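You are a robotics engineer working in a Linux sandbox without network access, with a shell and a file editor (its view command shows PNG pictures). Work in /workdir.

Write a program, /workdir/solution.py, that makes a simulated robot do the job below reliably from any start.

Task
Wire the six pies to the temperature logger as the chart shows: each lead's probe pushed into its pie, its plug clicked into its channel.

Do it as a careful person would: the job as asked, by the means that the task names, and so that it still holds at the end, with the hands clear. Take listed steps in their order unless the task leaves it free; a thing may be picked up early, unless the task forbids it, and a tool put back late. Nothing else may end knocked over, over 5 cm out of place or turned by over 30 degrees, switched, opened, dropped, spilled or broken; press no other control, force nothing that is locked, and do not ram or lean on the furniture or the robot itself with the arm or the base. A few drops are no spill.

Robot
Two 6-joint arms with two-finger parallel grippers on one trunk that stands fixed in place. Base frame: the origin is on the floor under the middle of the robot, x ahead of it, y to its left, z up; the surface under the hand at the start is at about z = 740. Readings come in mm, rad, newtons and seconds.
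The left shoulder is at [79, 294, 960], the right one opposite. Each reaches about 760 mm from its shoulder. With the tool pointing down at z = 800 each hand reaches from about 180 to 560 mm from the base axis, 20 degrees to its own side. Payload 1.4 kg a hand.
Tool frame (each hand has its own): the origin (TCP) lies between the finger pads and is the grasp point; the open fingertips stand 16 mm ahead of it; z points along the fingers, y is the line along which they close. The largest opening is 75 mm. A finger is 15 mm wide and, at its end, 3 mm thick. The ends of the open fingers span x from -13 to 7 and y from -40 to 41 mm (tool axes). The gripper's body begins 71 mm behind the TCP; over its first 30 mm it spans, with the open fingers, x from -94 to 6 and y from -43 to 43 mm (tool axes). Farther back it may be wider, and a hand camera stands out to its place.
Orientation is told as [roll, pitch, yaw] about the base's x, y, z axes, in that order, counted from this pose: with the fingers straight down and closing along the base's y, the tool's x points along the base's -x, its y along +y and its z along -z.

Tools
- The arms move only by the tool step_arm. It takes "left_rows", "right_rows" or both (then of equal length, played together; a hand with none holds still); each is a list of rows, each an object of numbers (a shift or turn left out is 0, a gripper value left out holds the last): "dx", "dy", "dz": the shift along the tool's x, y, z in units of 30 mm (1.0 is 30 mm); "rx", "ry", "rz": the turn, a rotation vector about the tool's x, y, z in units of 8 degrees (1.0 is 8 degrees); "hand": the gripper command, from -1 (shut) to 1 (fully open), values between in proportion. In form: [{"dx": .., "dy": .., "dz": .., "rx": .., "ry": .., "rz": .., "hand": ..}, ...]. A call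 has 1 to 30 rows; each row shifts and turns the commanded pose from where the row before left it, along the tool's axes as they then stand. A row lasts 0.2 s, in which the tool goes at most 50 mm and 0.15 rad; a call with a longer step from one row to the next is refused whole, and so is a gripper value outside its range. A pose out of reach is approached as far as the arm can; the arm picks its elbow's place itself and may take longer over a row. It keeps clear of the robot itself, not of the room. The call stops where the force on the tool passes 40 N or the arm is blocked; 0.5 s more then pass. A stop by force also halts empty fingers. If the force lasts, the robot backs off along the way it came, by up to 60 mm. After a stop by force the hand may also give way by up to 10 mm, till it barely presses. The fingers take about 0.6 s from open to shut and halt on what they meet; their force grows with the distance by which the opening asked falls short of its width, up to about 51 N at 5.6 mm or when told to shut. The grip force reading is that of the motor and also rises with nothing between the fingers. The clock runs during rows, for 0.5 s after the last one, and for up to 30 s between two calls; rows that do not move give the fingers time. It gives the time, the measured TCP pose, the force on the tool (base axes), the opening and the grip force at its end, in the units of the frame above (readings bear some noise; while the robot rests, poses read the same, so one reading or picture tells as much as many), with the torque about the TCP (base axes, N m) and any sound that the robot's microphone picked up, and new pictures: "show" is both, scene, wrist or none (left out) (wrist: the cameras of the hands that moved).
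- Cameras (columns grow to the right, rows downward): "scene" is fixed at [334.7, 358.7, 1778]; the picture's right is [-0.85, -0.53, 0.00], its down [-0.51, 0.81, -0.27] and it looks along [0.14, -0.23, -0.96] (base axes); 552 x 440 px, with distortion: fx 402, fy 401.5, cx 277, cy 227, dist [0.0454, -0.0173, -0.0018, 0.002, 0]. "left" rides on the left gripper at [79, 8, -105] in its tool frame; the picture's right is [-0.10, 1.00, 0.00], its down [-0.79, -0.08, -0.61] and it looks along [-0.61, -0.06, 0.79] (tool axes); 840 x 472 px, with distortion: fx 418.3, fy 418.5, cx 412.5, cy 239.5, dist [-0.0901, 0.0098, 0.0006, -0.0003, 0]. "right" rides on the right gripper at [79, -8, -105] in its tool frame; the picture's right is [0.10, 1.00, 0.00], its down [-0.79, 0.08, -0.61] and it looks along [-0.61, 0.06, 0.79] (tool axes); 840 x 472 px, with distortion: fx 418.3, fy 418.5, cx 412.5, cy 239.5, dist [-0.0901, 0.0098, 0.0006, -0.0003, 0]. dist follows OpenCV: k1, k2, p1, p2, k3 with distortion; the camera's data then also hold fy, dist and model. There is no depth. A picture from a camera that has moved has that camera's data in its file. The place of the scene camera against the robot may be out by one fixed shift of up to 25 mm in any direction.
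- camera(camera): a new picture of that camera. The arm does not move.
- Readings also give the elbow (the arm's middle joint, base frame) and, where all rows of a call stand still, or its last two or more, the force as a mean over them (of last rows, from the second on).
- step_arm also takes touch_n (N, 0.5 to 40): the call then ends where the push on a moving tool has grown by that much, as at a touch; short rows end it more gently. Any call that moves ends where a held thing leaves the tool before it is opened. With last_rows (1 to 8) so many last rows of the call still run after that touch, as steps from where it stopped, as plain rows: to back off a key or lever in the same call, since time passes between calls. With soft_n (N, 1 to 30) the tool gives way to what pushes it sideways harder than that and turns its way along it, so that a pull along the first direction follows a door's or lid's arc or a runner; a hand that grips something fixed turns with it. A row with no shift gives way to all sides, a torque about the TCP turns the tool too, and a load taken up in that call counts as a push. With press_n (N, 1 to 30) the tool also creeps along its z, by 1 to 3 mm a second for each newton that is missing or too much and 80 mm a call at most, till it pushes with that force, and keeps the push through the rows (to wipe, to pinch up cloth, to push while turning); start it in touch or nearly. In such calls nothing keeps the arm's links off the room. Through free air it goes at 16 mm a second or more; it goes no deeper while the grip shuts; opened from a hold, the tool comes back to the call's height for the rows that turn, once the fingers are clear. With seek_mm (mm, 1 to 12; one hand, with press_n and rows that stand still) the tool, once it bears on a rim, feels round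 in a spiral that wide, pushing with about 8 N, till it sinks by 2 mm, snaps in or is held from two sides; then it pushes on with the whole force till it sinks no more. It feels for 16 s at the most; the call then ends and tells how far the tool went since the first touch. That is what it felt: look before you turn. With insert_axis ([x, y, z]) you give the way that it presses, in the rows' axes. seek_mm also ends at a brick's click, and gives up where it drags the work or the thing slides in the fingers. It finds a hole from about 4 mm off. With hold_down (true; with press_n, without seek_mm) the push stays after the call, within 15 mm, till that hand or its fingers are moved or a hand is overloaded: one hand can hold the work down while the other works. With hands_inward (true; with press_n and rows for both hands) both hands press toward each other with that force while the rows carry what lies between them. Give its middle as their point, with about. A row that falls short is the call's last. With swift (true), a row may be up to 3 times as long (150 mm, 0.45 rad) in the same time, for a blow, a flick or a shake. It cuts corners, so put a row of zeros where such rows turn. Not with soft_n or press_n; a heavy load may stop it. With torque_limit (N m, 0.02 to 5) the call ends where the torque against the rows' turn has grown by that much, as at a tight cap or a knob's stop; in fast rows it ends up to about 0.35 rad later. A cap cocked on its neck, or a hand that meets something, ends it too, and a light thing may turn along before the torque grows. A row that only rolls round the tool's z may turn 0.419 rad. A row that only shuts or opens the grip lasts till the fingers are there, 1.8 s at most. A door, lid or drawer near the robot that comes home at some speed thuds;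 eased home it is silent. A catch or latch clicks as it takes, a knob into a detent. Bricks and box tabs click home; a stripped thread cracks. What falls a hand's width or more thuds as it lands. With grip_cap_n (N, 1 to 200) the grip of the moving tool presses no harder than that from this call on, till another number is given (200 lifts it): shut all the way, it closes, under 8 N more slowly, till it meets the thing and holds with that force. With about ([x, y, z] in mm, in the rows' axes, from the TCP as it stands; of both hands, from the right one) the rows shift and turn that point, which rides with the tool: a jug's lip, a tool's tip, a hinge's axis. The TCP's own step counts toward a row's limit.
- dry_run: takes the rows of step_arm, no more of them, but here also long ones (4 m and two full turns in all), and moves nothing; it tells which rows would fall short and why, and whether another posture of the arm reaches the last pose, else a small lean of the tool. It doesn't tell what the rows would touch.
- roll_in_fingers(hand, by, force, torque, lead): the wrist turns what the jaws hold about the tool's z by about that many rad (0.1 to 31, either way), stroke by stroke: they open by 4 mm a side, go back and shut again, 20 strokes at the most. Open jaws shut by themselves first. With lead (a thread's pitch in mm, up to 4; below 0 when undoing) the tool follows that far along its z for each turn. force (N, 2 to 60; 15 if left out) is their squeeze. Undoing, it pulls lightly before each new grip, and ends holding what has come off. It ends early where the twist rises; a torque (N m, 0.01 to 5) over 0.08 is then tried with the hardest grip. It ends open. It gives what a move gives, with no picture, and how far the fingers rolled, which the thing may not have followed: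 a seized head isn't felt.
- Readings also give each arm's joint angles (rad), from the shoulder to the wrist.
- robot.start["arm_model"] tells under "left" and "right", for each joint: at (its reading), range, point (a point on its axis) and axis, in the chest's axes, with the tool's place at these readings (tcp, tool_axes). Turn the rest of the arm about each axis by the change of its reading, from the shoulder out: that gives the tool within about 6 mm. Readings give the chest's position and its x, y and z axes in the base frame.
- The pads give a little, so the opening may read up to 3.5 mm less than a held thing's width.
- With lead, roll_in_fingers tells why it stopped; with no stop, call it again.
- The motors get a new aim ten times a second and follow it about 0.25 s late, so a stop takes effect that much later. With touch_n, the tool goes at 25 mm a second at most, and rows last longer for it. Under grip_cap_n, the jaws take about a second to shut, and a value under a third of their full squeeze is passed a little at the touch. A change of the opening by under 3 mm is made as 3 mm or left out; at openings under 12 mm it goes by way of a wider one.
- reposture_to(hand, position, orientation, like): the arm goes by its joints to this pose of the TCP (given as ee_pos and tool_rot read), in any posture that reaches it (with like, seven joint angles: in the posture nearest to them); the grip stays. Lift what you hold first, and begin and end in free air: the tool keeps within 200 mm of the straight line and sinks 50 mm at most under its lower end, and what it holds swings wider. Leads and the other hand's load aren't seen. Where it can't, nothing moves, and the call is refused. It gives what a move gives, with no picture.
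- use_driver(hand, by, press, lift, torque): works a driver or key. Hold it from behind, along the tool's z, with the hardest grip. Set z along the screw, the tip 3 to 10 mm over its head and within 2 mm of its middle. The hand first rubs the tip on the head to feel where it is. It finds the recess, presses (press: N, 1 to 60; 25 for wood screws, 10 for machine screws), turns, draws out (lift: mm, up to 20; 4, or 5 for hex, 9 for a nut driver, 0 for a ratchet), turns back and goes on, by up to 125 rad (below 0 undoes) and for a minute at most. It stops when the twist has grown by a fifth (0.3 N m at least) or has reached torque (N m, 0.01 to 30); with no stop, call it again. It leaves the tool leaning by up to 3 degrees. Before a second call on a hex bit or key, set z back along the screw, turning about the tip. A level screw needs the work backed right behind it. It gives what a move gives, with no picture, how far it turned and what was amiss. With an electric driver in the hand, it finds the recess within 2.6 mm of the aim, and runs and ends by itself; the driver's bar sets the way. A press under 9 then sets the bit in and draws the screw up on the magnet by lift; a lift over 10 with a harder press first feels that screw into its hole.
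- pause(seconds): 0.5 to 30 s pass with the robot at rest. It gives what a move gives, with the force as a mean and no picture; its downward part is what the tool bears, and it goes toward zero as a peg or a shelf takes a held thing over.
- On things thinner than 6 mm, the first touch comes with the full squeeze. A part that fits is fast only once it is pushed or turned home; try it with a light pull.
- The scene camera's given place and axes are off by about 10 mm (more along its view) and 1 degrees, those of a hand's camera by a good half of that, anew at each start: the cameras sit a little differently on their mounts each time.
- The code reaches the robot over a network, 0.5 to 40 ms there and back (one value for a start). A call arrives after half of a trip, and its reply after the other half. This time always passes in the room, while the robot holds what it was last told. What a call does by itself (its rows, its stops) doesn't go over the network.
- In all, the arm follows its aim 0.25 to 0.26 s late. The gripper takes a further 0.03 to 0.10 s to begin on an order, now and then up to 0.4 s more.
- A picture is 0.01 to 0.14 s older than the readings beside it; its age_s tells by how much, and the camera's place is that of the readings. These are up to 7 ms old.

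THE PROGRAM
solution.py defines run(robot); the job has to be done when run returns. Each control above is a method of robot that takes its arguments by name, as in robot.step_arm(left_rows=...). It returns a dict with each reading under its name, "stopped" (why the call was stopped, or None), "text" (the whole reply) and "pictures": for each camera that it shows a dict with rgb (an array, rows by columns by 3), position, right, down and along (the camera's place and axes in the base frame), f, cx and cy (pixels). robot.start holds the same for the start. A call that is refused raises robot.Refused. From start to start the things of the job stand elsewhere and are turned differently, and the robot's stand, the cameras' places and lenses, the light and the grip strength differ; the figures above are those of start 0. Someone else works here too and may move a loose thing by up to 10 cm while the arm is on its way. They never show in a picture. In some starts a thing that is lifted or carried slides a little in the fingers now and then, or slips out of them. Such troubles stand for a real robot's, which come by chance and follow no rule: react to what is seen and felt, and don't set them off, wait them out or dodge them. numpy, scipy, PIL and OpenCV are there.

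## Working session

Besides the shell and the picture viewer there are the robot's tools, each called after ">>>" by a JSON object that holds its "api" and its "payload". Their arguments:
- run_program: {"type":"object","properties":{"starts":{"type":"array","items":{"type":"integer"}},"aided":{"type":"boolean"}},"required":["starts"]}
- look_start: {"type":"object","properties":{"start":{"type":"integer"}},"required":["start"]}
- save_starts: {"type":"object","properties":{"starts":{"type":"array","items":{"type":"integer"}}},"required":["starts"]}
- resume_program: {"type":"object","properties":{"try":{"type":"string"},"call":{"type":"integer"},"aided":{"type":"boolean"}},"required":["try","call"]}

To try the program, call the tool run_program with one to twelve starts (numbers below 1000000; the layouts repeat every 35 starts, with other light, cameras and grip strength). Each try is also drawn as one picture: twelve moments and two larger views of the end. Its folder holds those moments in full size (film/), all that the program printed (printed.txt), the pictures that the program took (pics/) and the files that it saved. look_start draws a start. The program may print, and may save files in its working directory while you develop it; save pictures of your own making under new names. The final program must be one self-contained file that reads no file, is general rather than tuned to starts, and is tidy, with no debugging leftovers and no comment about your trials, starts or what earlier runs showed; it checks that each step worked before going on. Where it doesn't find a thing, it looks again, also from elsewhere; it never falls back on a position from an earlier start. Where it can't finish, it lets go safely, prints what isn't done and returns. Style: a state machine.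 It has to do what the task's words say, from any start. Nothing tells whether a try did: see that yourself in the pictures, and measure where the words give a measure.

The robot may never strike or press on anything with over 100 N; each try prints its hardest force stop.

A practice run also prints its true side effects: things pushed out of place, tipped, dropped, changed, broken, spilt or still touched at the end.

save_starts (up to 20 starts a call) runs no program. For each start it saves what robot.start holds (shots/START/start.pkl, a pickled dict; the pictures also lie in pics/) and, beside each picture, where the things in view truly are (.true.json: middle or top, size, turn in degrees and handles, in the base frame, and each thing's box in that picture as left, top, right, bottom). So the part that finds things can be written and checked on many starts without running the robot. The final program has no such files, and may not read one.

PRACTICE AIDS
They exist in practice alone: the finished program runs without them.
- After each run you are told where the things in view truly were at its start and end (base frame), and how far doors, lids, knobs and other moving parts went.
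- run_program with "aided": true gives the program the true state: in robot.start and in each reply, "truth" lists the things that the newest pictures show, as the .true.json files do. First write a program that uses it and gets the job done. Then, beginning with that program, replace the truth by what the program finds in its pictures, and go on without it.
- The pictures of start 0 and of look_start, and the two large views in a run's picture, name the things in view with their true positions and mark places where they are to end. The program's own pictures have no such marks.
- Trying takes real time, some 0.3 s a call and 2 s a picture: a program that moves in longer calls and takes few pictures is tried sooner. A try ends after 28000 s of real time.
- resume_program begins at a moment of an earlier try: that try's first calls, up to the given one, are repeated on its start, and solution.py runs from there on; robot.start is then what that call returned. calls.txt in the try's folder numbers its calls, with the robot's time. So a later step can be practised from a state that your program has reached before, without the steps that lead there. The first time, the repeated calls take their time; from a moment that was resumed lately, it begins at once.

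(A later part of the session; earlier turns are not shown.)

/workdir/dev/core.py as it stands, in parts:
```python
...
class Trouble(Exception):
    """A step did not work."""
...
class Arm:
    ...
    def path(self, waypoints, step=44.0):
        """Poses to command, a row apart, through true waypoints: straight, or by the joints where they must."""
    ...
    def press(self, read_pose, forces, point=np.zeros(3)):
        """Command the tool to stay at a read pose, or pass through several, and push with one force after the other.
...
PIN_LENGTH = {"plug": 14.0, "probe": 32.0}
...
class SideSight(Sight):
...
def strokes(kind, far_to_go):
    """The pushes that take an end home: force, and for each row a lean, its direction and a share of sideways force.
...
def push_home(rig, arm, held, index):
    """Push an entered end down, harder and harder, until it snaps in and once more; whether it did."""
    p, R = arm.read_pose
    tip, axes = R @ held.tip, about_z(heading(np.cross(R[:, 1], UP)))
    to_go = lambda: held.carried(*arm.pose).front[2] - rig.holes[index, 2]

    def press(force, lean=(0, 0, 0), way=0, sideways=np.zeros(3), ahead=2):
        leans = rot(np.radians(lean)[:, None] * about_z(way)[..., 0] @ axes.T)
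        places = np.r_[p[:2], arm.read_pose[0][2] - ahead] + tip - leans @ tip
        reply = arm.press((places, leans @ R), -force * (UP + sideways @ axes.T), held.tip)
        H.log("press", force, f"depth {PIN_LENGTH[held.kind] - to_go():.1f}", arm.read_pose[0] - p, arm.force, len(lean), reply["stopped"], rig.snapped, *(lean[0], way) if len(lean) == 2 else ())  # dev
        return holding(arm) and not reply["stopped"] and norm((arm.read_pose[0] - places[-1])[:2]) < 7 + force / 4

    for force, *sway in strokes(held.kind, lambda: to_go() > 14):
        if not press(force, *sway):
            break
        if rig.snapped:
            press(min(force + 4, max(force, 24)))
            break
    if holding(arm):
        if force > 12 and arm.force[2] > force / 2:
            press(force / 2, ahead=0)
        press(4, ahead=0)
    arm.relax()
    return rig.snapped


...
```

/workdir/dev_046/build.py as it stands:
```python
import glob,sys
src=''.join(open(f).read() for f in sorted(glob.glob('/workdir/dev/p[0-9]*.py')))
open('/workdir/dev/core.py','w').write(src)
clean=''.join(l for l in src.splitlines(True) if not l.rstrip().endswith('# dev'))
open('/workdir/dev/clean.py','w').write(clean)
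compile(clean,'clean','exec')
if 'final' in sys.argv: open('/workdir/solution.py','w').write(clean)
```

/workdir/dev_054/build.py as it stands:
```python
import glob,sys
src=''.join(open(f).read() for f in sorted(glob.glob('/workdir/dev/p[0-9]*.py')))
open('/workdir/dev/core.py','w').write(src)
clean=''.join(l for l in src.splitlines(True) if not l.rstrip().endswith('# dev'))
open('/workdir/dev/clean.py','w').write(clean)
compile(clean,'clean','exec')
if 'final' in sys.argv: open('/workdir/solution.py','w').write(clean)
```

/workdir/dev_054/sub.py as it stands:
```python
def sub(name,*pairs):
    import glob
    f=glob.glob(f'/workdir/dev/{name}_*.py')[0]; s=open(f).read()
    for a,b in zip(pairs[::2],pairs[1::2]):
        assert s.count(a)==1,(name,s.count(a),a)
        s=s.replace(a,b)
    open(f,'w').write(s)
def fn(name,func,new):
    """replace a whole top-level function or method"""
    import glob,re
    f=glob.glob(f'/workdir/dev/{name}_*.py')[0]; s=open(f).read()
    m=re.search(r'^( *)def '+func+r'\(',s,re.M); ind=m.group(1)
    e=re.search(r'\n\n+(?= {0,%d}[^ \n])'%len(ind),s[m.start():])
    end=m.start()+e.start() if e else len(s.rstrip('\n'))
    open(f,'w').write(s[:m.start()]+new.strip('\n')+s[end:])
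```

```bash
cd /workdir; cat dev/p8_job.py; sed -n 1,175p dev/p5_pick.py
```

```text
# ---------------------------------------------------------------- the job

# The chart: each lead's colour, its pie and its channel.
CHART = {"blue": ("A", 5), "black": ("B", 2), "purple": ("C", 6), "red": ("D", 3), "green": ("E", 1), "white": ("F", 4)}
# The leads that are laid out on either side, from the tin outward. In this order none is drawn across another's ends.
LEADS = {"right": ("black", "white", "purple"), "left": ("green", "blue", "red")}
MIDDLE_SOCKETS = (8, 9)          # among the holes: channels 3 and 4


class Task:
    """One end to be put into its hole."""

    def __init__(self, arm, colour, kind):
        self.arm, self.colour, self.kind = arm, colour, kind
        pie, channel = CHART[colour]
        self.hole = "ABCDEF".index(pie) if kind == "probe" else 5 + channel
        self.partner = None                  # the lead's other end
        self.done = False
        self.failures = 0

    def __str__(self):
        return "the %s %s" % (self.colour, self.kind)


class Job:
    """The state machine. Each state is a method that returns the name of the next one."""

    TRIES = 4
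    AFTER_TROUBLE = {"survey": "survey", "plan": "choose", "take_hooked": "lay_down", "unhook": "lay_down",
                     "lay_down": "release", "release": "retreat", "recover": "retreat",
                     "retreat": "choose", "inspect": "finish", "finish": None}

    def __init__(self, robot):
        self.rig = Rig(robot)
        self.tasks = []
        self.state = "survey"
        self.surveys = 0
        self.task = self.arm = self.end = self.held = self.landing = self.hole = self.tip = self.obstacle = None
        self.hooked = None                   # a task whose lead is caught under the logger
        self.stances = []                    # those tried with the end that is held

    def run(self):
        while self.state:
            H.state(self)  # dev
            try:
                self.state = getattr(self, self.state)()
            except (Trouble, self.rig.robot.Refused) as trouble:
                print("%s: %s" % (self.state, trouble))
                H.log("TROUBLE", trouble)  # dev
                self.state = self.AFTER_TROUBLE.get(self.state, "recover")

    def survey(self):
        rig, self.surveys = self.rig, self.surveys + 1
        if self.surveys > 2:
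            return "finish"
        survey(rig)
        across = np.r_[PIE_GRID[:, 1], SOCKET_ROW[:, 1]]
        for colour in LEADS["right"] + LEADS["left"]:
            arm = rig.left if colour in LEADS["left"] else rig.right
            probe, plug = Task(arm, colour, "probe"), Task(arm, colour, "plug")
            probe.partner, plug.partner = plug, probe
            # The end whose hole is nearer to the lead's side goes first: it drags the other end least.
            self.tasks += sorted((probe, plug), key=lambda task: -arm.side * across[task.hole])
        return "plan"

    def find(self, task):
        """Look for a task's end on the table, first where its lead is laid out."""
        arm, last = task.arm, task.partner.hole in self.rig.standing
        out = min(230 + 75 * LEADS[arm.name].index(task.colour), 280 if last else 400)
        hint = np.array([380, self.rig.tin[1] + arm.side * out, AXIS_Z])
        return seek(self.rig, arm, task.colour, (task.kind,) if last else (task.kind, task.partner.kind), hint)

    def plan(self):
        """See whether the logger stands on the left lead that lies next to it."""
        task = next(task for task in self.tasks if task.arm is self.rig.left)
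        self.arm = task.arm
        self.hooked = task if self.find(task).hooked else None
        return "choose"

    def choose(self):
        waiting = [task for task in self.tasks if task.hole not in self.rig.standing and task.failures < self.TRIES]
        if not waiting:
            return "inspect"
        self.task = min(waiting, key=lambda task: task.failures // 2)
        if self.arm not in (None, self.task.arm):
            go_home(self.rig, self.arm)
        self.arm, self.held, self.stances, self.rig.snapped = self.task.arm, None, [], False
        return "seek"

    def seek(self):
        self.end = self.find(self.task)
        return "approach"

    def approach(self):
        rig, arm = self.rig, self.arm
        if grasps(rig, arm, self.end) or not in_the_way(rig, arm, self.end):
            self.end, *self.landing = approach(rig, arm, self.task.colour, self.end)
        self.obstacle = in_the_way(rig, arm, self.end)
        return "make_room" if self.obstacle else "pick"

    def make_room(self):
        push_aside(self.arm, self.obstacle, self.end)
        return "retreat"

    def pick(self):
        self.held = pick(self.arm, self.task.colour, self.end, *self.landing)
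        return "lift"

    def lift(self):
        self.held = lift(self.arm, self.task.colour, self.held)
        if self.held.grip[0] < -5 - 2 * self.task.failures:
            raise Trouble("%s sits too near the edge of the pads" % self.task)
        return "swing"

    def swing(self):
        rig, arm, task = self.rig, self.arm, self.task
        swings = plan_swing(rig, arm, self.held, task.hole)
        tether = rig.holes[task.partner.hole] + 42 * UP if task.partner.hole in rig.standing else None
        meet(rig, arm, self.held, tether)
        self.held = pivot(rig, arm, task.colour, self.held, *swings)
        part(rig, arm)
        self.held = in_hand(arm.look(), task.colour, self.held, (6, 3, 1, 0, 1), (4, 2.5, 2, .7, 2), trust=.5)
        return "hover"

    def hover(self):
        self.hole, stance = hover(self.rig, self.arm, self.held, self.task.hole, self.stances)
        self.stances.append(stance)
        self.tip = self.hole - 9 * UP        # where the end is looked for if it leaves the fingers
        return "enter"

    def enter(self):
        task, self.rig.snapped = self.task, False
        self.held, entered = enter(self.rig, self.arm, task.colour, self.held, task.hole, self.hole, self.stances[-1])
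        if not entered and len(self.stances) == 3:
            raise Trouble("%s does not find its hole" % task)
        return "push" if entered else "hover"

    def push(self):
        for _ in range(3):
            self.tip = tip_of(self.arm, self.held)
            if push_home(self.rig, self.arm, self.held, self.task.hole):
                return "take_hooked" if self.hooked and self.task.hole in MIDDLE_SOCKETS else "release"
            if not holding(self.arm):
                raise Trouble("%s has left the fingers" % self.task)
            loosen(self.arm)                 # this lets the end line up with its hole
            self.arm.stay(opening=0, grip_cap_n=FULL_GRIP)
        raise Trouble("%s does not snap in" % self.task)

    def take_hooked(self):
        """While one hand keeps hold of a plug in the logger, the other takes an end of the lead that is caught."""
        rig, task = self.rig, self.hooked
        if task.arm is self.arm:
            return "release"
        self.end, *landing = approach(rig, task.arm, task.colour, self.find(task))
        pick(task.arm, task.colour, self.end, *landing)
        return "unhook"

    def unhook(self):
        flat = self.arm.read_pose
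        H.draw(self.arm.look(), [], "flat", sc=1)  # dev
        try:
            tip_logger(self.rig, self.arm, self.held, flat, range(3, 27))
            H.draw(self.arm.look(), [], "tipped", sc=1)  # dev
            if not tow(self.hooked.arm, unit(self.end.axis * [1, 1, 0])):
                raise Trouble("the %s lead does not come out from under the logger" % self.hooked.colour)
        finally:
            H.draw(self.hooked.arm.look(), [], "towed", sc=1)  # dev
            tip_logger(self.rig, self.arm, self.held, flat, (10, 8, 6, 4, 2, 0, 0))
        return "lay_down"

    def lay_down(self):
        arm, self.hooked = self.hooked.arm, None
        arm.relax()
        if holding(arm):
            lower_to_table(arm, *arm.pose, (12, 18, 24, 30))
            arm.relax()
            arm.stay(2, opening=RELEASE_OPENING)
        rise(arm, OVER_ENDS)
        go_home(self.rig, arm)
        return "release"

    def regrip(self):
        task = self.task
        withdraw(self.arm)
        self.held = take_again(self.rig, self.arm, task.colour, self.held, task.hole, self.tip)
        return "push" if self.held else "retreat"

    def release(self):
        self.task.done, self.held = self.rig.snapped, None
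        self.rig.standing[self.task.hole] = self.task.colour
        withdraw(self.arm)
        rise(self.arm, OVER_LEADS)
        H.draw(self.arm.look(), [], "left", sc=1)  # dev
        return "choose"

    def recover(self):
        """Lay down what the hand holds, or leave it where it is if it is fast in its hole."""
        rig, arm, task = self.rig, self.arm, self.task
        task.failures += 1
        H.draw(arm.look(), [], "trouble", sc=1)  # dev
        arm.relax()
        if abs(rig.other(arm).pose[0][1] - home_pose(rig.other(arm))[0][1]) > 40:
            part(rig, arm)
        if self.held is None or not holding(arm):
            return "regrip" if self.stances and task.failures < self.TRIES else "retreat"
        arm.stay(opening=0, grip_cap_n=FULL_GRIP)
        entered = norm(self.held.carried(*arm.pose).along(PIN_LENGTH[task.kind] / 2) - rig.holes[task.hole]) < 18
        if entered and (rig.snapped or not draw_out(arm)):
            arm.relax()
            return "release"
        rise(arm, OVER_ENDS)
        set_down(rig, arm, self.held, self.end.grip)
        return "retreat"

    def retreat(self):
        """Take both hands home, open, and see whether tin and logger are still in their places."""
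        rig, arm = self.rig, self.arm
        arm.relax()
        arm.stay(2, opening=max(arm.width, RELEASE_OPENING))
        rise(arm, OVER_LEADS)
        go_home(rig)
        look_over(rig)
        return "choose"

    def inspect(self):
        """See that no end has come out again."""
        go_home(self.rig)
        empty = look_over(self.rig)
        for task in self.tasks:
            if task.hole in empty:
                task.done, task.failures = False, task.failures + 1
                del self.rig.standing[task.hole]
        return "choose" if empty else "finish"

    def finish(self):
        left = [str(task) for task in self.tasks if not task.done] if self.tasks else ["all of the wiring"]
        print("not done: " + ", ".join(left) if left else "all six pies are wired")
        go_home(self.rig)


def run(robot):
    robot = H.wrap(robot)  # dev
    Job(robot).run()


# ---------------------------------------------------------------- finding and picking up an end

GRIP = np.array([0, 0, 16 - BODY_RADIUS])        # where the axis of a held end passes between the pads
LIGHT_GRIP, FULL_GRIP = 3, 200
RELEASE_OPENING = 22
MOST_PUSHED = 44                                 # how far from its place the tin or the logger may be slid to make room
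SEEMS_FARTHER = 2.0                              # by how much blur makes a held end look too far from the camera


def holding(arm):
    return 8.5 < arm.width < 13.5


def hand_points(width):
    """Points all over a gripper and its camera, in the tool frame."""
    parts = hand_parts(width) + [box_corners((58, -25, -130), (100, 25, -90))]
    share = np.linspace(0, .5, 4)[:, None, None, None]
    points = np.vstack([(share * part[:, None] + (1 - share) * part[None]).reshape(-1, 3) for part in parts])
    return points[np.unique(np.round(points / 4), axis=0, return_index=True)[1]]


def hand_clearance(rig, p, R, opening):
    return rig.clearance(p[..., None, :] + hand_points(opening) @ inverse(R)).min(-1)


def runs_underneath(rig, sight, end):
    """Whether the lead is seen to run straight from this end to the logger, on a course that goes well under it."""
    pose, low, high = rig.boxes()[2]
    back = BODY_LENGTH[end.kind] + np.arange(0, 190, 10)
    strand = (end.along(-back) - np.r_[pose[:2], 0]) @ about_z(pose[2])
    distance = box_distance(strand[:, :2], low[:2], high[:2])
    edge = back[np.argmax(distance < 12)]
    lead = sight.band(end, sight.own, -edge, 30 - edge, np.arange(-5, 6))
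    H.log("underneath", round(-distance.min()), len(lead) and lead.max(1).mean())  # dev
    return end.sure and distance.min() < -8 and len(lead) > 0 and lead.max(1).mean() > .7


def ends_in_view(rig, arm, colour, kinds, middle, half, thorough):
    """The ends in a patch; if thorough, also those that hang in a lead or lie hard by the tin or the logger."""
    furniture = [placed(box_corners(low, high), pose, 0) for pose, low, high in rig.boxes()]
    if thorough:
        tops = [corners[1::2] for corners in furniture[:3]]
        furniture[:3] = [.85 * top + .15 * top.mean(0) for top in tops]
    standing = [box_corners(hole - 12, hole + [12, 12, 55]) for hole in rig.holes[list(rig.standing)]]
    view = arm.look()
    sight = Sight(view, colour, furniture + standing + own_hand(view))
    ends = lying_ends(sight, kinds, middle, half, thorough)
    hooked = len(ends) > 1 and any(runs_underneath(rig, sight, end) for end in ends[:2])
    for end in ends:
        end.hooked = hooked
    H.log("ends", colour, *[f"| {e.kind} {e.middle} {heading(-e.axis):.0f} q{e.quality:.2f} s{e.score:.2f} l{e.lead:.2f} f{e.filled:.2f} {e.sure}" for e in ends])  # dev
    H.draw(view, ends, "ends", sc=1)  # dev
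    return ends


def off_the_tops(rig, end):
    return min(top.distance(end.middle) for top in rig.tops)


def credible(rig, end):
    """Whether an end is too clear to be a shadow or a corner; these abound at the tin and the logger."""
    quality, filled = (.62, .92) if off_the_tops(rig, end) < 5 else (.4, .7)
    return end.score > .7 and end.quality > quality and end.filled > filled


def close_viewpoint(rig, arm, end):
    """A pose from which an end is seen well, and is hidden neither by the tin's rim nor by the robot's frame."""
    yaw = np.clip((heading(end.axis) + 90) % 180 - 90, -60, 60)
    tilt = np.interp(end.middle[0], (250, 310), (-12, 0))
    outward = np.interp(off_the_tops(rig, end), (-15, 30), (45, 0))
    return viewpoint(arm, end.middle, 280, yaw, tilt, 8, outward * np.cos(np.radians(yaw)) ** 2)


def seek(rig, arm, colour, kinds, hint):
    """Look the table over, beginning at hint, for an end of the first of the kinds that still lie on it."""
    near, *places = (np.array([x, rig.tin[1] + arm.side * y, AXIS_Z]) for x, y in
                     ((280, 260), (370, 220), (380, 340), (490, 270), (470, 420), (300, 420), (250, 180), (540, 180)))
    places.sort(key=lambda place: norm(place - hint) + 1e3 * (norm(place - hint) < 60))
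    doubtful, decoys = [], []
    for count, place in enumerate([hint, places[0], near, places[1], hint, near] + places):
        arm.move(viewpoint(arm, place, 330, 0, np.interp(place[0], (270, 330), (-12, 0)), ahead=3), opening=FULL_OPENING)
        ends = ends_in_view(rig, arm, colour, kinds, place, (200, 250), count > 3)
        ends = [end for end in ends if end.kind == kinds[0] or not end.sure]
        ends = [end for end in ends if credible(rig, end) or sum(norm(end.middle - decoy) < 25 for decoy in decoys) < 2]
        for end in sorted(ends, key=lambda end: end.kind != kinds[0])[:2]:
            arm.move(close_viewpoint(rig, arm, end))
            closer = ends_in_view(rig, arm, colour, kinds, end.middle, (75, 75), count > 3 or off_the_tops(rig, end) < 30)
            decoys.append(end.middle)
            for close in [close for close in closer if credible(rig, close)] or [end] * int(credible(rig, end)):
                if close.kind == kinds[0]:
                    alike = [other for other in doubtful if norm(other.tip - close.tip) < 12]
                    if close.sure and (close is not end or end.score > 1) or len(alike) > 1:
                        return close
                    doubtful.append(close)
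    if not doubtful:
        raise Trouble("the %s %s is not found" % (colour, kinds[0]))
    return max(doubtful, key=lambda end: end.score + end.lead)


def grasp_pose(end, tilt, roll, height=0.0, aside=0.0):
    R = rot(np.multiply.outer(np.radians(roll), end.axis)) @ leaning(heading(-end.axis), tilt)
    return end.grip + R @ ([0, aside, -height] - GRIP), R


def grasps(rig, arm, end):
    """Tilts and rolls with which the hand may take a lying end, the best first, and its gaps from tin and logger."""
    leans = np.array(list(itertools.product((0, 8, 16, 24, 32, 40, -10), range(-28, 29, 7))), float)
    leans = leans[leans[:, 0] < angle_between(end.axis, UP) - 65]
    tilt, roll = leans.T
    room = np.minimum(*(arm.room(*grasp_pose(end, tilt, roll, height)) for height in (-8, 50)))
    gap = hand_clearance(rig, *grasp_pose(end, tilt, roll, 0 if end.hangs else -end.lifted), 22)
    cost = np.abs(roll) + .4 * np.abs(tilt) + 5 * np.maximum(0, 5 - gap) + 200 * np.maximum(0, .1 - room) + 1e3 * (room < .01)
    H.log("grasp plan", *[f"{leans[k]} gap {gap[k]:.0f} room {room[k]:.2f} cost {cost[k]:.0f}" for k in np.argsort(cost)[:1]])  # dev
    return [(leans[k], gap[k]) for k in np.argsort(cost)[:12] if cost[k] < 115]


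def leeway(arm, top):
    """How much farther the tin or the logger may be slid away from an arm's side."""
    ahead, leftward, _ = top.local(np.r_[top.first_place, 0])
    return np.sqrt(max(MOST_PUSHED ** 2 - ahead ** 2, 0)) - arm.side * leftward


def in_the_way(rig, arm, end):
    """The tin or logger whose side leaves the hand too little room at an end, if it may be pushed away from it."""
    top = min(rig.tops, key=lambda top: top.distance(end.grip))
    beside = top.distance(end.grip) < 40 and arm.side * top.local(end.grip)[1] > 90
    may_go = top.pushes < 3 and leeway(arm, top) > 10 and not end.hangs
    return top if beside and may_go and all(gap < -2 for _, gap in grasps(rig, arm, end)) else None


def push_aside(arm, top, end):
    """Slide the tin or the logger a little away from an end at its side, with the flank of the shut fingers."""
    distance = min(np.clip(38 - top.distance(end.grip), 20, 44), leeway(arm, top))
    forward, leftward, _ = about_z(top.pose[2]).T
    way, middle = -arm.side * leftward, np.mean(top.outline[:2])
    x = top.local(end.grip)[0] - middle
    edge = placed(np.array([middle + np.clip(x - 28 * np.sign(x), -25, 25), arm.side * top.outline[3], 0]), top.pose, TABLE_Z + 35)
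    R = rot(-arm.side * np.radians(22) * forward) @ leaning(top.pose[2], 0)
    lowered = nearest_in_reach(arm, edge - 20 * way, R, (edge - 20 * way, R @ about_y(-35)))
    arm.move(nearest_in_reach(arm, lowered[0] + 110 * UP - 35 * way, lowered[1], lowered), opening=0)
    arm.move(lowered, step=22)
    arm.settle(*lowered, tolerance=1.5)
    p, R = arm.read_pose
    pushed = lambda: (arm.read_pose[0] - p) @ way - 14
    for force in np.arange(0, 15, 1.5):
        arm.press((p + min(14 + 4 * force, 14 + distance) * way, R), [force * way] * 3)
        H.log("push aside", force, f"{pushed():.1f} of {distance:.0f}", arm.read_pose[0] - p, arm.force)  # dev
        if pushed() > distance - 4:
            break
    top.pushes += 1
    setattr(arm.rig, top.name, top.pose + max(pushed(), 0) * way)
    arm.press((p, R), np.zeros((2, 3)))


def refit(view, colour, end, spans, table=None, afresh=False):
    """A lying end as a new picture shows it, and that picture's Sight.

    table is the table's height, once it has been felt; afresh says that the end may have any pitch."""
    sight = Sight(view, colour, own_hand(view))
    lying = end.kind, view.on_plane(view.project(end.middle), (table or TABLE_Z) + BODY_RADIUS), heading(end.axis)
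    place = level_end(*lying)
    found = sight.refine(place, sight.search(place, spans)[0], np.full(3, 9.0))
    was_pitched = end.axis[2] < 0
    if found.quality < .82 and (was_pitched or table is None):
        if afresh:
            ray = end.middle - end.eye
            place = pitched_end(end.kind, end.eye + ray * (AXIS_Z - end.eye[2]) / ray[2], heading(end.axis), end.eye, 33)
        else:
            place = pitched_end(*lying, view.pos, max(18, angle_between(end.axis, UP) - 90))
        pitched = sight.refine(place, sight.search(place, spans + (4 if afresh else 2,))[0], np.full(4, 9.0))
        H.log(f"level q{found.quality:.2f} pitched {-pitched.axis[2] * 57:.0f} q{pitched.quality:.2f}")  # dev
        pitched.pitchedness = pitched.quality - found.quality + .7 * end.pitchedness
        if pitched.axis[2] < -.12 and pitched.pitchedness > .06:
```

```bash
cd /workdir; cat > tmp/e.py <<'E'
import sys; sys.path.insert(0,'/workdir/dev')
from sub import *
sub('p7','''    for force, *sway in strokes(held.kind, lambda: to_go() > 14):
        if not press(force, *sway):
            break
        if rig.snapped:
            press(min(force + 4, max(force, 24)))
            break
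''','''    for force, *sway in strokes(held.kind, lambda: to_go() > 14):
        if not press(force, *sway):
            break
        if rig.snapped:
            press(min(force + 4, max(force, 24)))
            break
        if held.kind == "probe" and to_go() > PIN_LENGTH["probe"] - 5.5:
            press(4, ahead=0)
            raise Trouble("the needle does not go in")
''')
sub('p5','''if cost[k] < 115]''','''if cost[k] < 115 and gap[k] > -8]''')
E
python3 tmp/e.py; python3 dev/build.py; cat solution.py; grep -h "grasp plan" runs/05[0-4]*/log.txt | awk '{for(i=1;i<=NF;i++) if($i=="gap") print $(i+1)}' | sort -n | uniq -c | head -30; sed -n 175,320p dev/p5_pick.py
```

```text
import sys; sys.path.insert(0,'/workdir/dev')
from core import *
import harness as H
H.STOP=lambda job: job.state=='choose' and (sum(t.failures for t in job.tasks)>=5 or H.ROBOT.t>1300)
      7 -15
      2 -14
      2 -10
      1 -6
      2 -1
      2 1
      9 4
     17 5
      7 6
      3 7
      9 8
      3 9
      2 10
      6 11
      4 12
      4 13
      3 14
      4 15
      4 16
     32 18
     12 19
      8 20
     10 21
      2 22
      2 23
      4 25
      4 26
      6 27
      8 28
      2 30
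        if pitched.axis[2] < -.12 and pitched.pitchedness > .06:
            found = pitched
    H.log("refit", found.middle - end.middle, f"{heading(-found.axis):.1f} q{found.quality:.2f} seen{found.seen:.2f}")  # dev
    H.draw(view, [found], "refit", 100)  # dev
    if found.quality < .25:
        raise Trouble("the %s %s has moved" % (colour, end.kind))
    return found, sight


def bare_beside(sight, end):
    """How far the table is bare on either side of the place where a lying end is gripped."""
    across, reaches = np.arange(7.5, 19), []
    for sign in (-1, 1):
        points = end.grip + np.arange(-5, 8)[:, None, None] * end.axis + sign * across[:, None] * np.cross(end.axis, UP)
        points[..., 2] = AXIS_Z - 1
        clutter = sight.view.sample(points, (1 - sight.bare) * sight.shown)[0].mean(0)
        reaches.append(across[np.argmax(np.r_[clutter[:-1] > .3, True])])
    return np.array(reaches)


def in_hand(view, colour, held, spans, spread, trust=0.0, known=None, least=.2):
    """The held end, in the tool frame, as its hand's camera shows it with at least some quality.

    Its size tells its distance only roughly, so that gets the given trust. For the rest the end
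    keeps its expected distance or, if a known direction is given, its expected place along that."""
    view = in_tool_frame(view)
    sight, place = Sight(view, colour, own_hand(view)), near_held(End(held.kind, held.front + held.seeming, held.axis))
    found = sight.refine(place, sight.search(place, spans)[0], np.array(spread))
    H.draw(view, [found], "hand", 100)  # dev
    if not holding(view) or found.quality < least:
        raise Trouble("the %s %s is not in the fingers" % (colour, held.kind))
    found.gain = found.quality - sight.quality(place(np.zeros((1, 5))))[0][0]
    ray = unit(found.tip - view.pos)
    known = ray if known is None else known
    farther = (found.grip - held.grip) @ known / (ray @ known)
    found.seeming = ray * ((1 - trust) * farther + trust * SEEMS_FARTHER)
    found.front = found.front - found.seeming
    H.log("in hand", found.grip, f"swing {swing_of(found):.1f} skew {found.axis[1] * 57:.1f} farther {farther:.1f} q{found.quality:.2f} gain{found.gain:.2f} seen{found.seen:.2f} w{view.width} needle {sight.needle(found, 17, 30):.2f}")  # dev
    return found


def in_hand_again(view, colour, held):
    """The held end as it was known, unless a new picture shows clearly that it has slipped."""
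    found = in_hand(view, colour, held, (4, 2, 1, 0, 1), (4, 2.5, 2, .7, 2), least=-1)
    H.log("slipped" if found.gain > .08 + max(held.quality - found.quality, 0) else "as before", found.tip - held.tip)  # dev
    return found if found.gain > .08 + max(held.quality - found.quality, 0) else held


def lower_to_table(arm, p, R, depths):
    """Go down along the fingers past a pose until they bear on the table; its height by the arm's reckoning."""
    for depth in depths:
        if arm.nudge(p + depth * R[:, 2], R, free=depth < 0)["stopped"] or arm.force[2] > 22:
            raise Trouble("something is in the %s hand's way" % arm.name)
        if depth > 0 and arm.pose[0][2] - p[2] + depth > 2 and arm.force[2] > 1.5:
            break
    p, R = arm.pose
    return p[2] + np.min(np.vstack(hand_parts(arm.width)[:2]) @ R[2])


def approach(rig, arm, colour, end):
    """Bring the hand over a lying end; the end, the hand's lean, and how far the table is bare beside it."""
    for _ in range(2):
        reached = lambda lean: arm.reaches(*(grasp_pose(end, *lean, height) for height in (50, -12)))
        lean = next((lean for lean, _ in grasps(rig, arm, end) if reached(lean)), None)
        if lean is None:
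            raise Trouble("the %s %s lies where the hand cannot take it" % (colour, end.kind))
        (p, R), lifted = grasp_pose(end, *lean, 50), end.lifted
        above = np.r_[p[:2], max(p[2], arm.pose[0][2] - 25)]
        arm.move(*(nearest_in_reach(arm, point, R, (p, R)) for point in (above, p + 14 * end.axis)), opening=34)
        end, sight = refit(arm.look(), colour, end, (8, 8, 2), afresh=True)
        if not end.hangs or end.lifted < lifted + 6:
            break
    return end, lean, np.full(2, 18.0) if end.hangs else bare_beside(sight, end)


def pick(arm, colour, end, lean, bare):
    """Take a lying end by the rear of its body, just off the table; the end in the tool frame."""
    gaps = np.clip(bare - 5, 4.5, 11)
    gaps = np.maximum(gaps, np.minimum(bare - 5, 20 - gaps[::-1]))
    aside, slack = (gaps[1] - gaps[0]) / 2, np.clip(gaps.min() - 7, 1.5, 3)
    over = lambda height: grasp_pose(end, *lean, height, aside)
    H.log("landing", bare, gaps)  # dev
    arm.move(over(14), step=15, opening=max(gaps.sum(), 14))
    if arm.pose[0][2] > over(14)[0][2] + 12:
        raise Trouble("something is in the %s hand's way" % arm.name)
    end = refit(arm.look(), colour, end, (3, 3, 1))[0]
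    arm.nudge(*over(9))
    depths = (-3, 3, 7, 11)
    for again in () if end.hangs else (True, True, False):
        table = lower_to_table(arm, *over(-end.lifted), depths)
        end = refit(arm.look(), colour, end, (4, 4, 1), table)[0]
        p, R = arm.pose
        miss = (end.grip - p) @ R - GRIP + [0, aside, 0]
        H.log("at table", miss, f"table {table:.1f} lifted {end.lifted:.1f}")  # dev
        if not again or end.lifted > 3 or abs(miss[0]) < 1.5 and abs(miss[1]) < slack + 1:
            break
        arm.nudge(*over(2 + max(miss[2], 0)), free=False)
        depths = (3, 7)
    if end.lifted > 3:
        arm.settle(*over(0), tolerance=1.2, rounds=2)
    p, R = arm.pose
    arm.stay(opening=0, grip_cap_n=FULL_GRIP)
    H.log("gripped", arm.width)  # dev
    if not holding(arm):
        raise Trouble("the fingers did not close on the %s %s alone" % (colour, end.kind))
    axis = unit(end.axis @ R * [1, 0, 1])
    if arm.move(over(20), step=20, contact=True)["stopped"]:
        arm.move(over(20), step=20)
    return End(end.kind, (end.grip - p) @ R * [1, 0, 1] + GRIP_TO_FRONT[end.kind] * axis, axis)


def lift(arm, colour, held):
    """Raise the held end; the end in the tool frame, as the hand's camera then shows it."""
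    p, R = arm.pose
    arm.move(nearest_in_reach(arm, np.r_[p[:2], TABLE_Z + 106], R, home_pose(arm)), step=20)
    return in_hand(arm.look(), colour, held, (6, 0, 1, 0, 1), (9, 2, 2, .5, 2), known=unit(np.cross(held.axis, [0, 1, 0])))


def set_down(rig, arm, held, near):
    """Lay the held end on open table near a place, letting it swing level about its tip in a light grip."""
    spots = near * [1, 1, 0] + np.array([[x, arm.side * y, TABLE_Z] for x in range(-60, 121, 30) for y in range(-60, 121, 30)])
    cost = norm(spots - near) + 4 * np.maximum(75 - rig.clearance(spots), 0) + 4 * np.maximum(rig.tin[0] - 30 - spots[:, 0], 0)
    spot = spots[cost.argmin()]
    tilts = np.clip(swing_of(held) - 90, -15, 0) + np.arange(0, 41, 10)
    Rs = leaning(heading(spot - arm.base) / 2, tilts)
    k = np.argmax(np.minimum(arm.room(spot + 90 * UP, Rs), arm.room(spot, Rs)) > .04)
    R, level = Rs[k], swung(held, 90 + tilts[k])
    tip = spot + R @ (level.tip - level.grip)
    p = tip - R @ held.tip
    above = nearest_in_reach(arm, np.r_[p[:2], 900], R, home_pose(arm))
    arm.move(above, (np.r_[p[:2], max(p[2], TABLE_Z + 16) + 20], R))
    arm.stay(opening=0, grip_cap_n=LIGHT_GRIP)
    for share in np.linspace(0, 1, 6):
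        end = swung(held, swing_of(held) + share * (swing_of(level) - swing_of(held)))
        p = tip - R @ end.tip
        arm.nudge(np.r_[p[:2], max(p[2], TABLE_Z + 16)], R, free=False)
        if arm.force[2] > 9:
            break
    arm.relax()
    arm.stay(2, opening=RELEASE_OPENING)
    arm.move((arm.pose[0] + 30 * UP, R), above, step=25)
```

```bash
cd /workdir; for f in runs/05[0-4]*/log.txt; do grep -n -A14 -E "grasp plan.*gap -(1[0-9]|6)" $f | grep -E "grasp plan|TROUBLE|gripped|STATE|push aside 0" | sed "s|^|$(basename $(dirname $f)) |" | cut -c1-170; done | head -60
```

```text
054_start531 636:[774 726] grasp plan [0. 0.] gap -10 room 0.45 cost 75
054_start531 637:[774 726] grasp plan [0. 0.] gap -10 room 0.45 cost 75
054_start531 639:[777 730] grasp plan [ 0. 21.] gap -6 room 0.55 cost 74
054_start531 640-[777 730] STATE blue_plug_make_room cpu42
054_start531 642-[781 735] push aside 0.0 -3.8 of 24 [  0.9 -10.2   0.1] [0.9 1.3 0.6]
054_start531 648-[792 742] STATE blue_plug_retreat cpu42
054_start531 652-[801 755] STATE choose cpu43 [450.0, 236.0, 749.0] 74
054_start531 653-[801 755] STATE blue_plug_seek cpu43
054_start553 659:[785 727] grasp plan [0. 0.] gap -15 room 0.33 cost 101
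054_start553 660:[785 727] grasp plan [0. 0.] gap -15 room 0.33 cost 101
054_start553 663:[788 731] grasp plan [0. 0.] gap -15 room 0.33 cost 101
054_start553 664-[788 731] STATE blue_plug_make_room cpu47
054_start553 666-[792 737] push aside 0.0 -0.9 of 33 [  0.  -13.1   0.2] [-0.1 -0.3 -0.3]
054_start553 672-[803 744] STATE blue_plug_retreat cpu47
054_start553 676-[812 757] STATE choose cpu48 [328.0, 193.0, 746.0] 90
054_start553 677-[812 757] STATE blue_plug_seek cpu48
054_start553 722:[861 802] grasp plan [8. 0.] gap -14 room 0.24 cost 100
054_start553 723:[861 802] grasp plan [8. 0.] gap -14 room 0.24 cost 100
054_start553 726-[864 806] STATE blue_plug_pick cpu60
054_start553 730-[866 808] TROUBLE something is in the left hand's way
054_start553 731-[866 808] STATE blue_plug_recover cpu60 [327.0, 180.0, 746.0] 90
054_start553 733-[869 810] STATE blue_plug_retreat cpu60
054_start553 737-[878 822] STATE choose cpu61 [327.0, 180.0, 746.0] 90
054_start553 882:[1040 975] grasp plan [0. 0.] gap -15 room 0.11 cost 101
054_start553 883:[1040 975] grasp plan [0. 0.] gap -15 room 0.11 cost 101
054_start553 886-[1043 978] STATE blue_plug_pick cpu75
054_start553 890-[1045 981] TROUBLE stopped in row 2 (left hand): the force on the tool passed its limit at 49 N (the readings are from after the stop); the commanded pos
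054_start553 891-[1045 981] STATE blue_plug_recover cpu75 [281.0, 180.0, 749.0] 74
054_start553 893-[1048 983] STATE blue_plug_retreat cpu75
054_start553 897-[1057 995] STATE choose cpu75 [281.0, 180.0, 749.0] 74
054_start553 906:[1069 1006] grasp plan [0. 0.] gap -15 room 0.11 cost 101
054_start553 907:[1069 1006] grasp plan [0. 0.] gap -15 room 0.11 cost 101
054_start553 910-[1072 1010] STATE blue_plug_pick cpu82
054_start553 914-[1074 1012] TROUBLE stopped in row 1 (left hand): the force on the tool passed its limit at 56 N (the readings are from after the stop); the commanded po
054_start553 915-[1074 1012] STATE blue_plug_recover cpu82 [281.0, 180.0, 749.0] 74
054_start553 917-[1077 1014] STATE blue_plug_retreat cpu82
054_start553 921-[1086 1026] STATE choose cpu83 [281.0, 180.0, 749.0] 74
```

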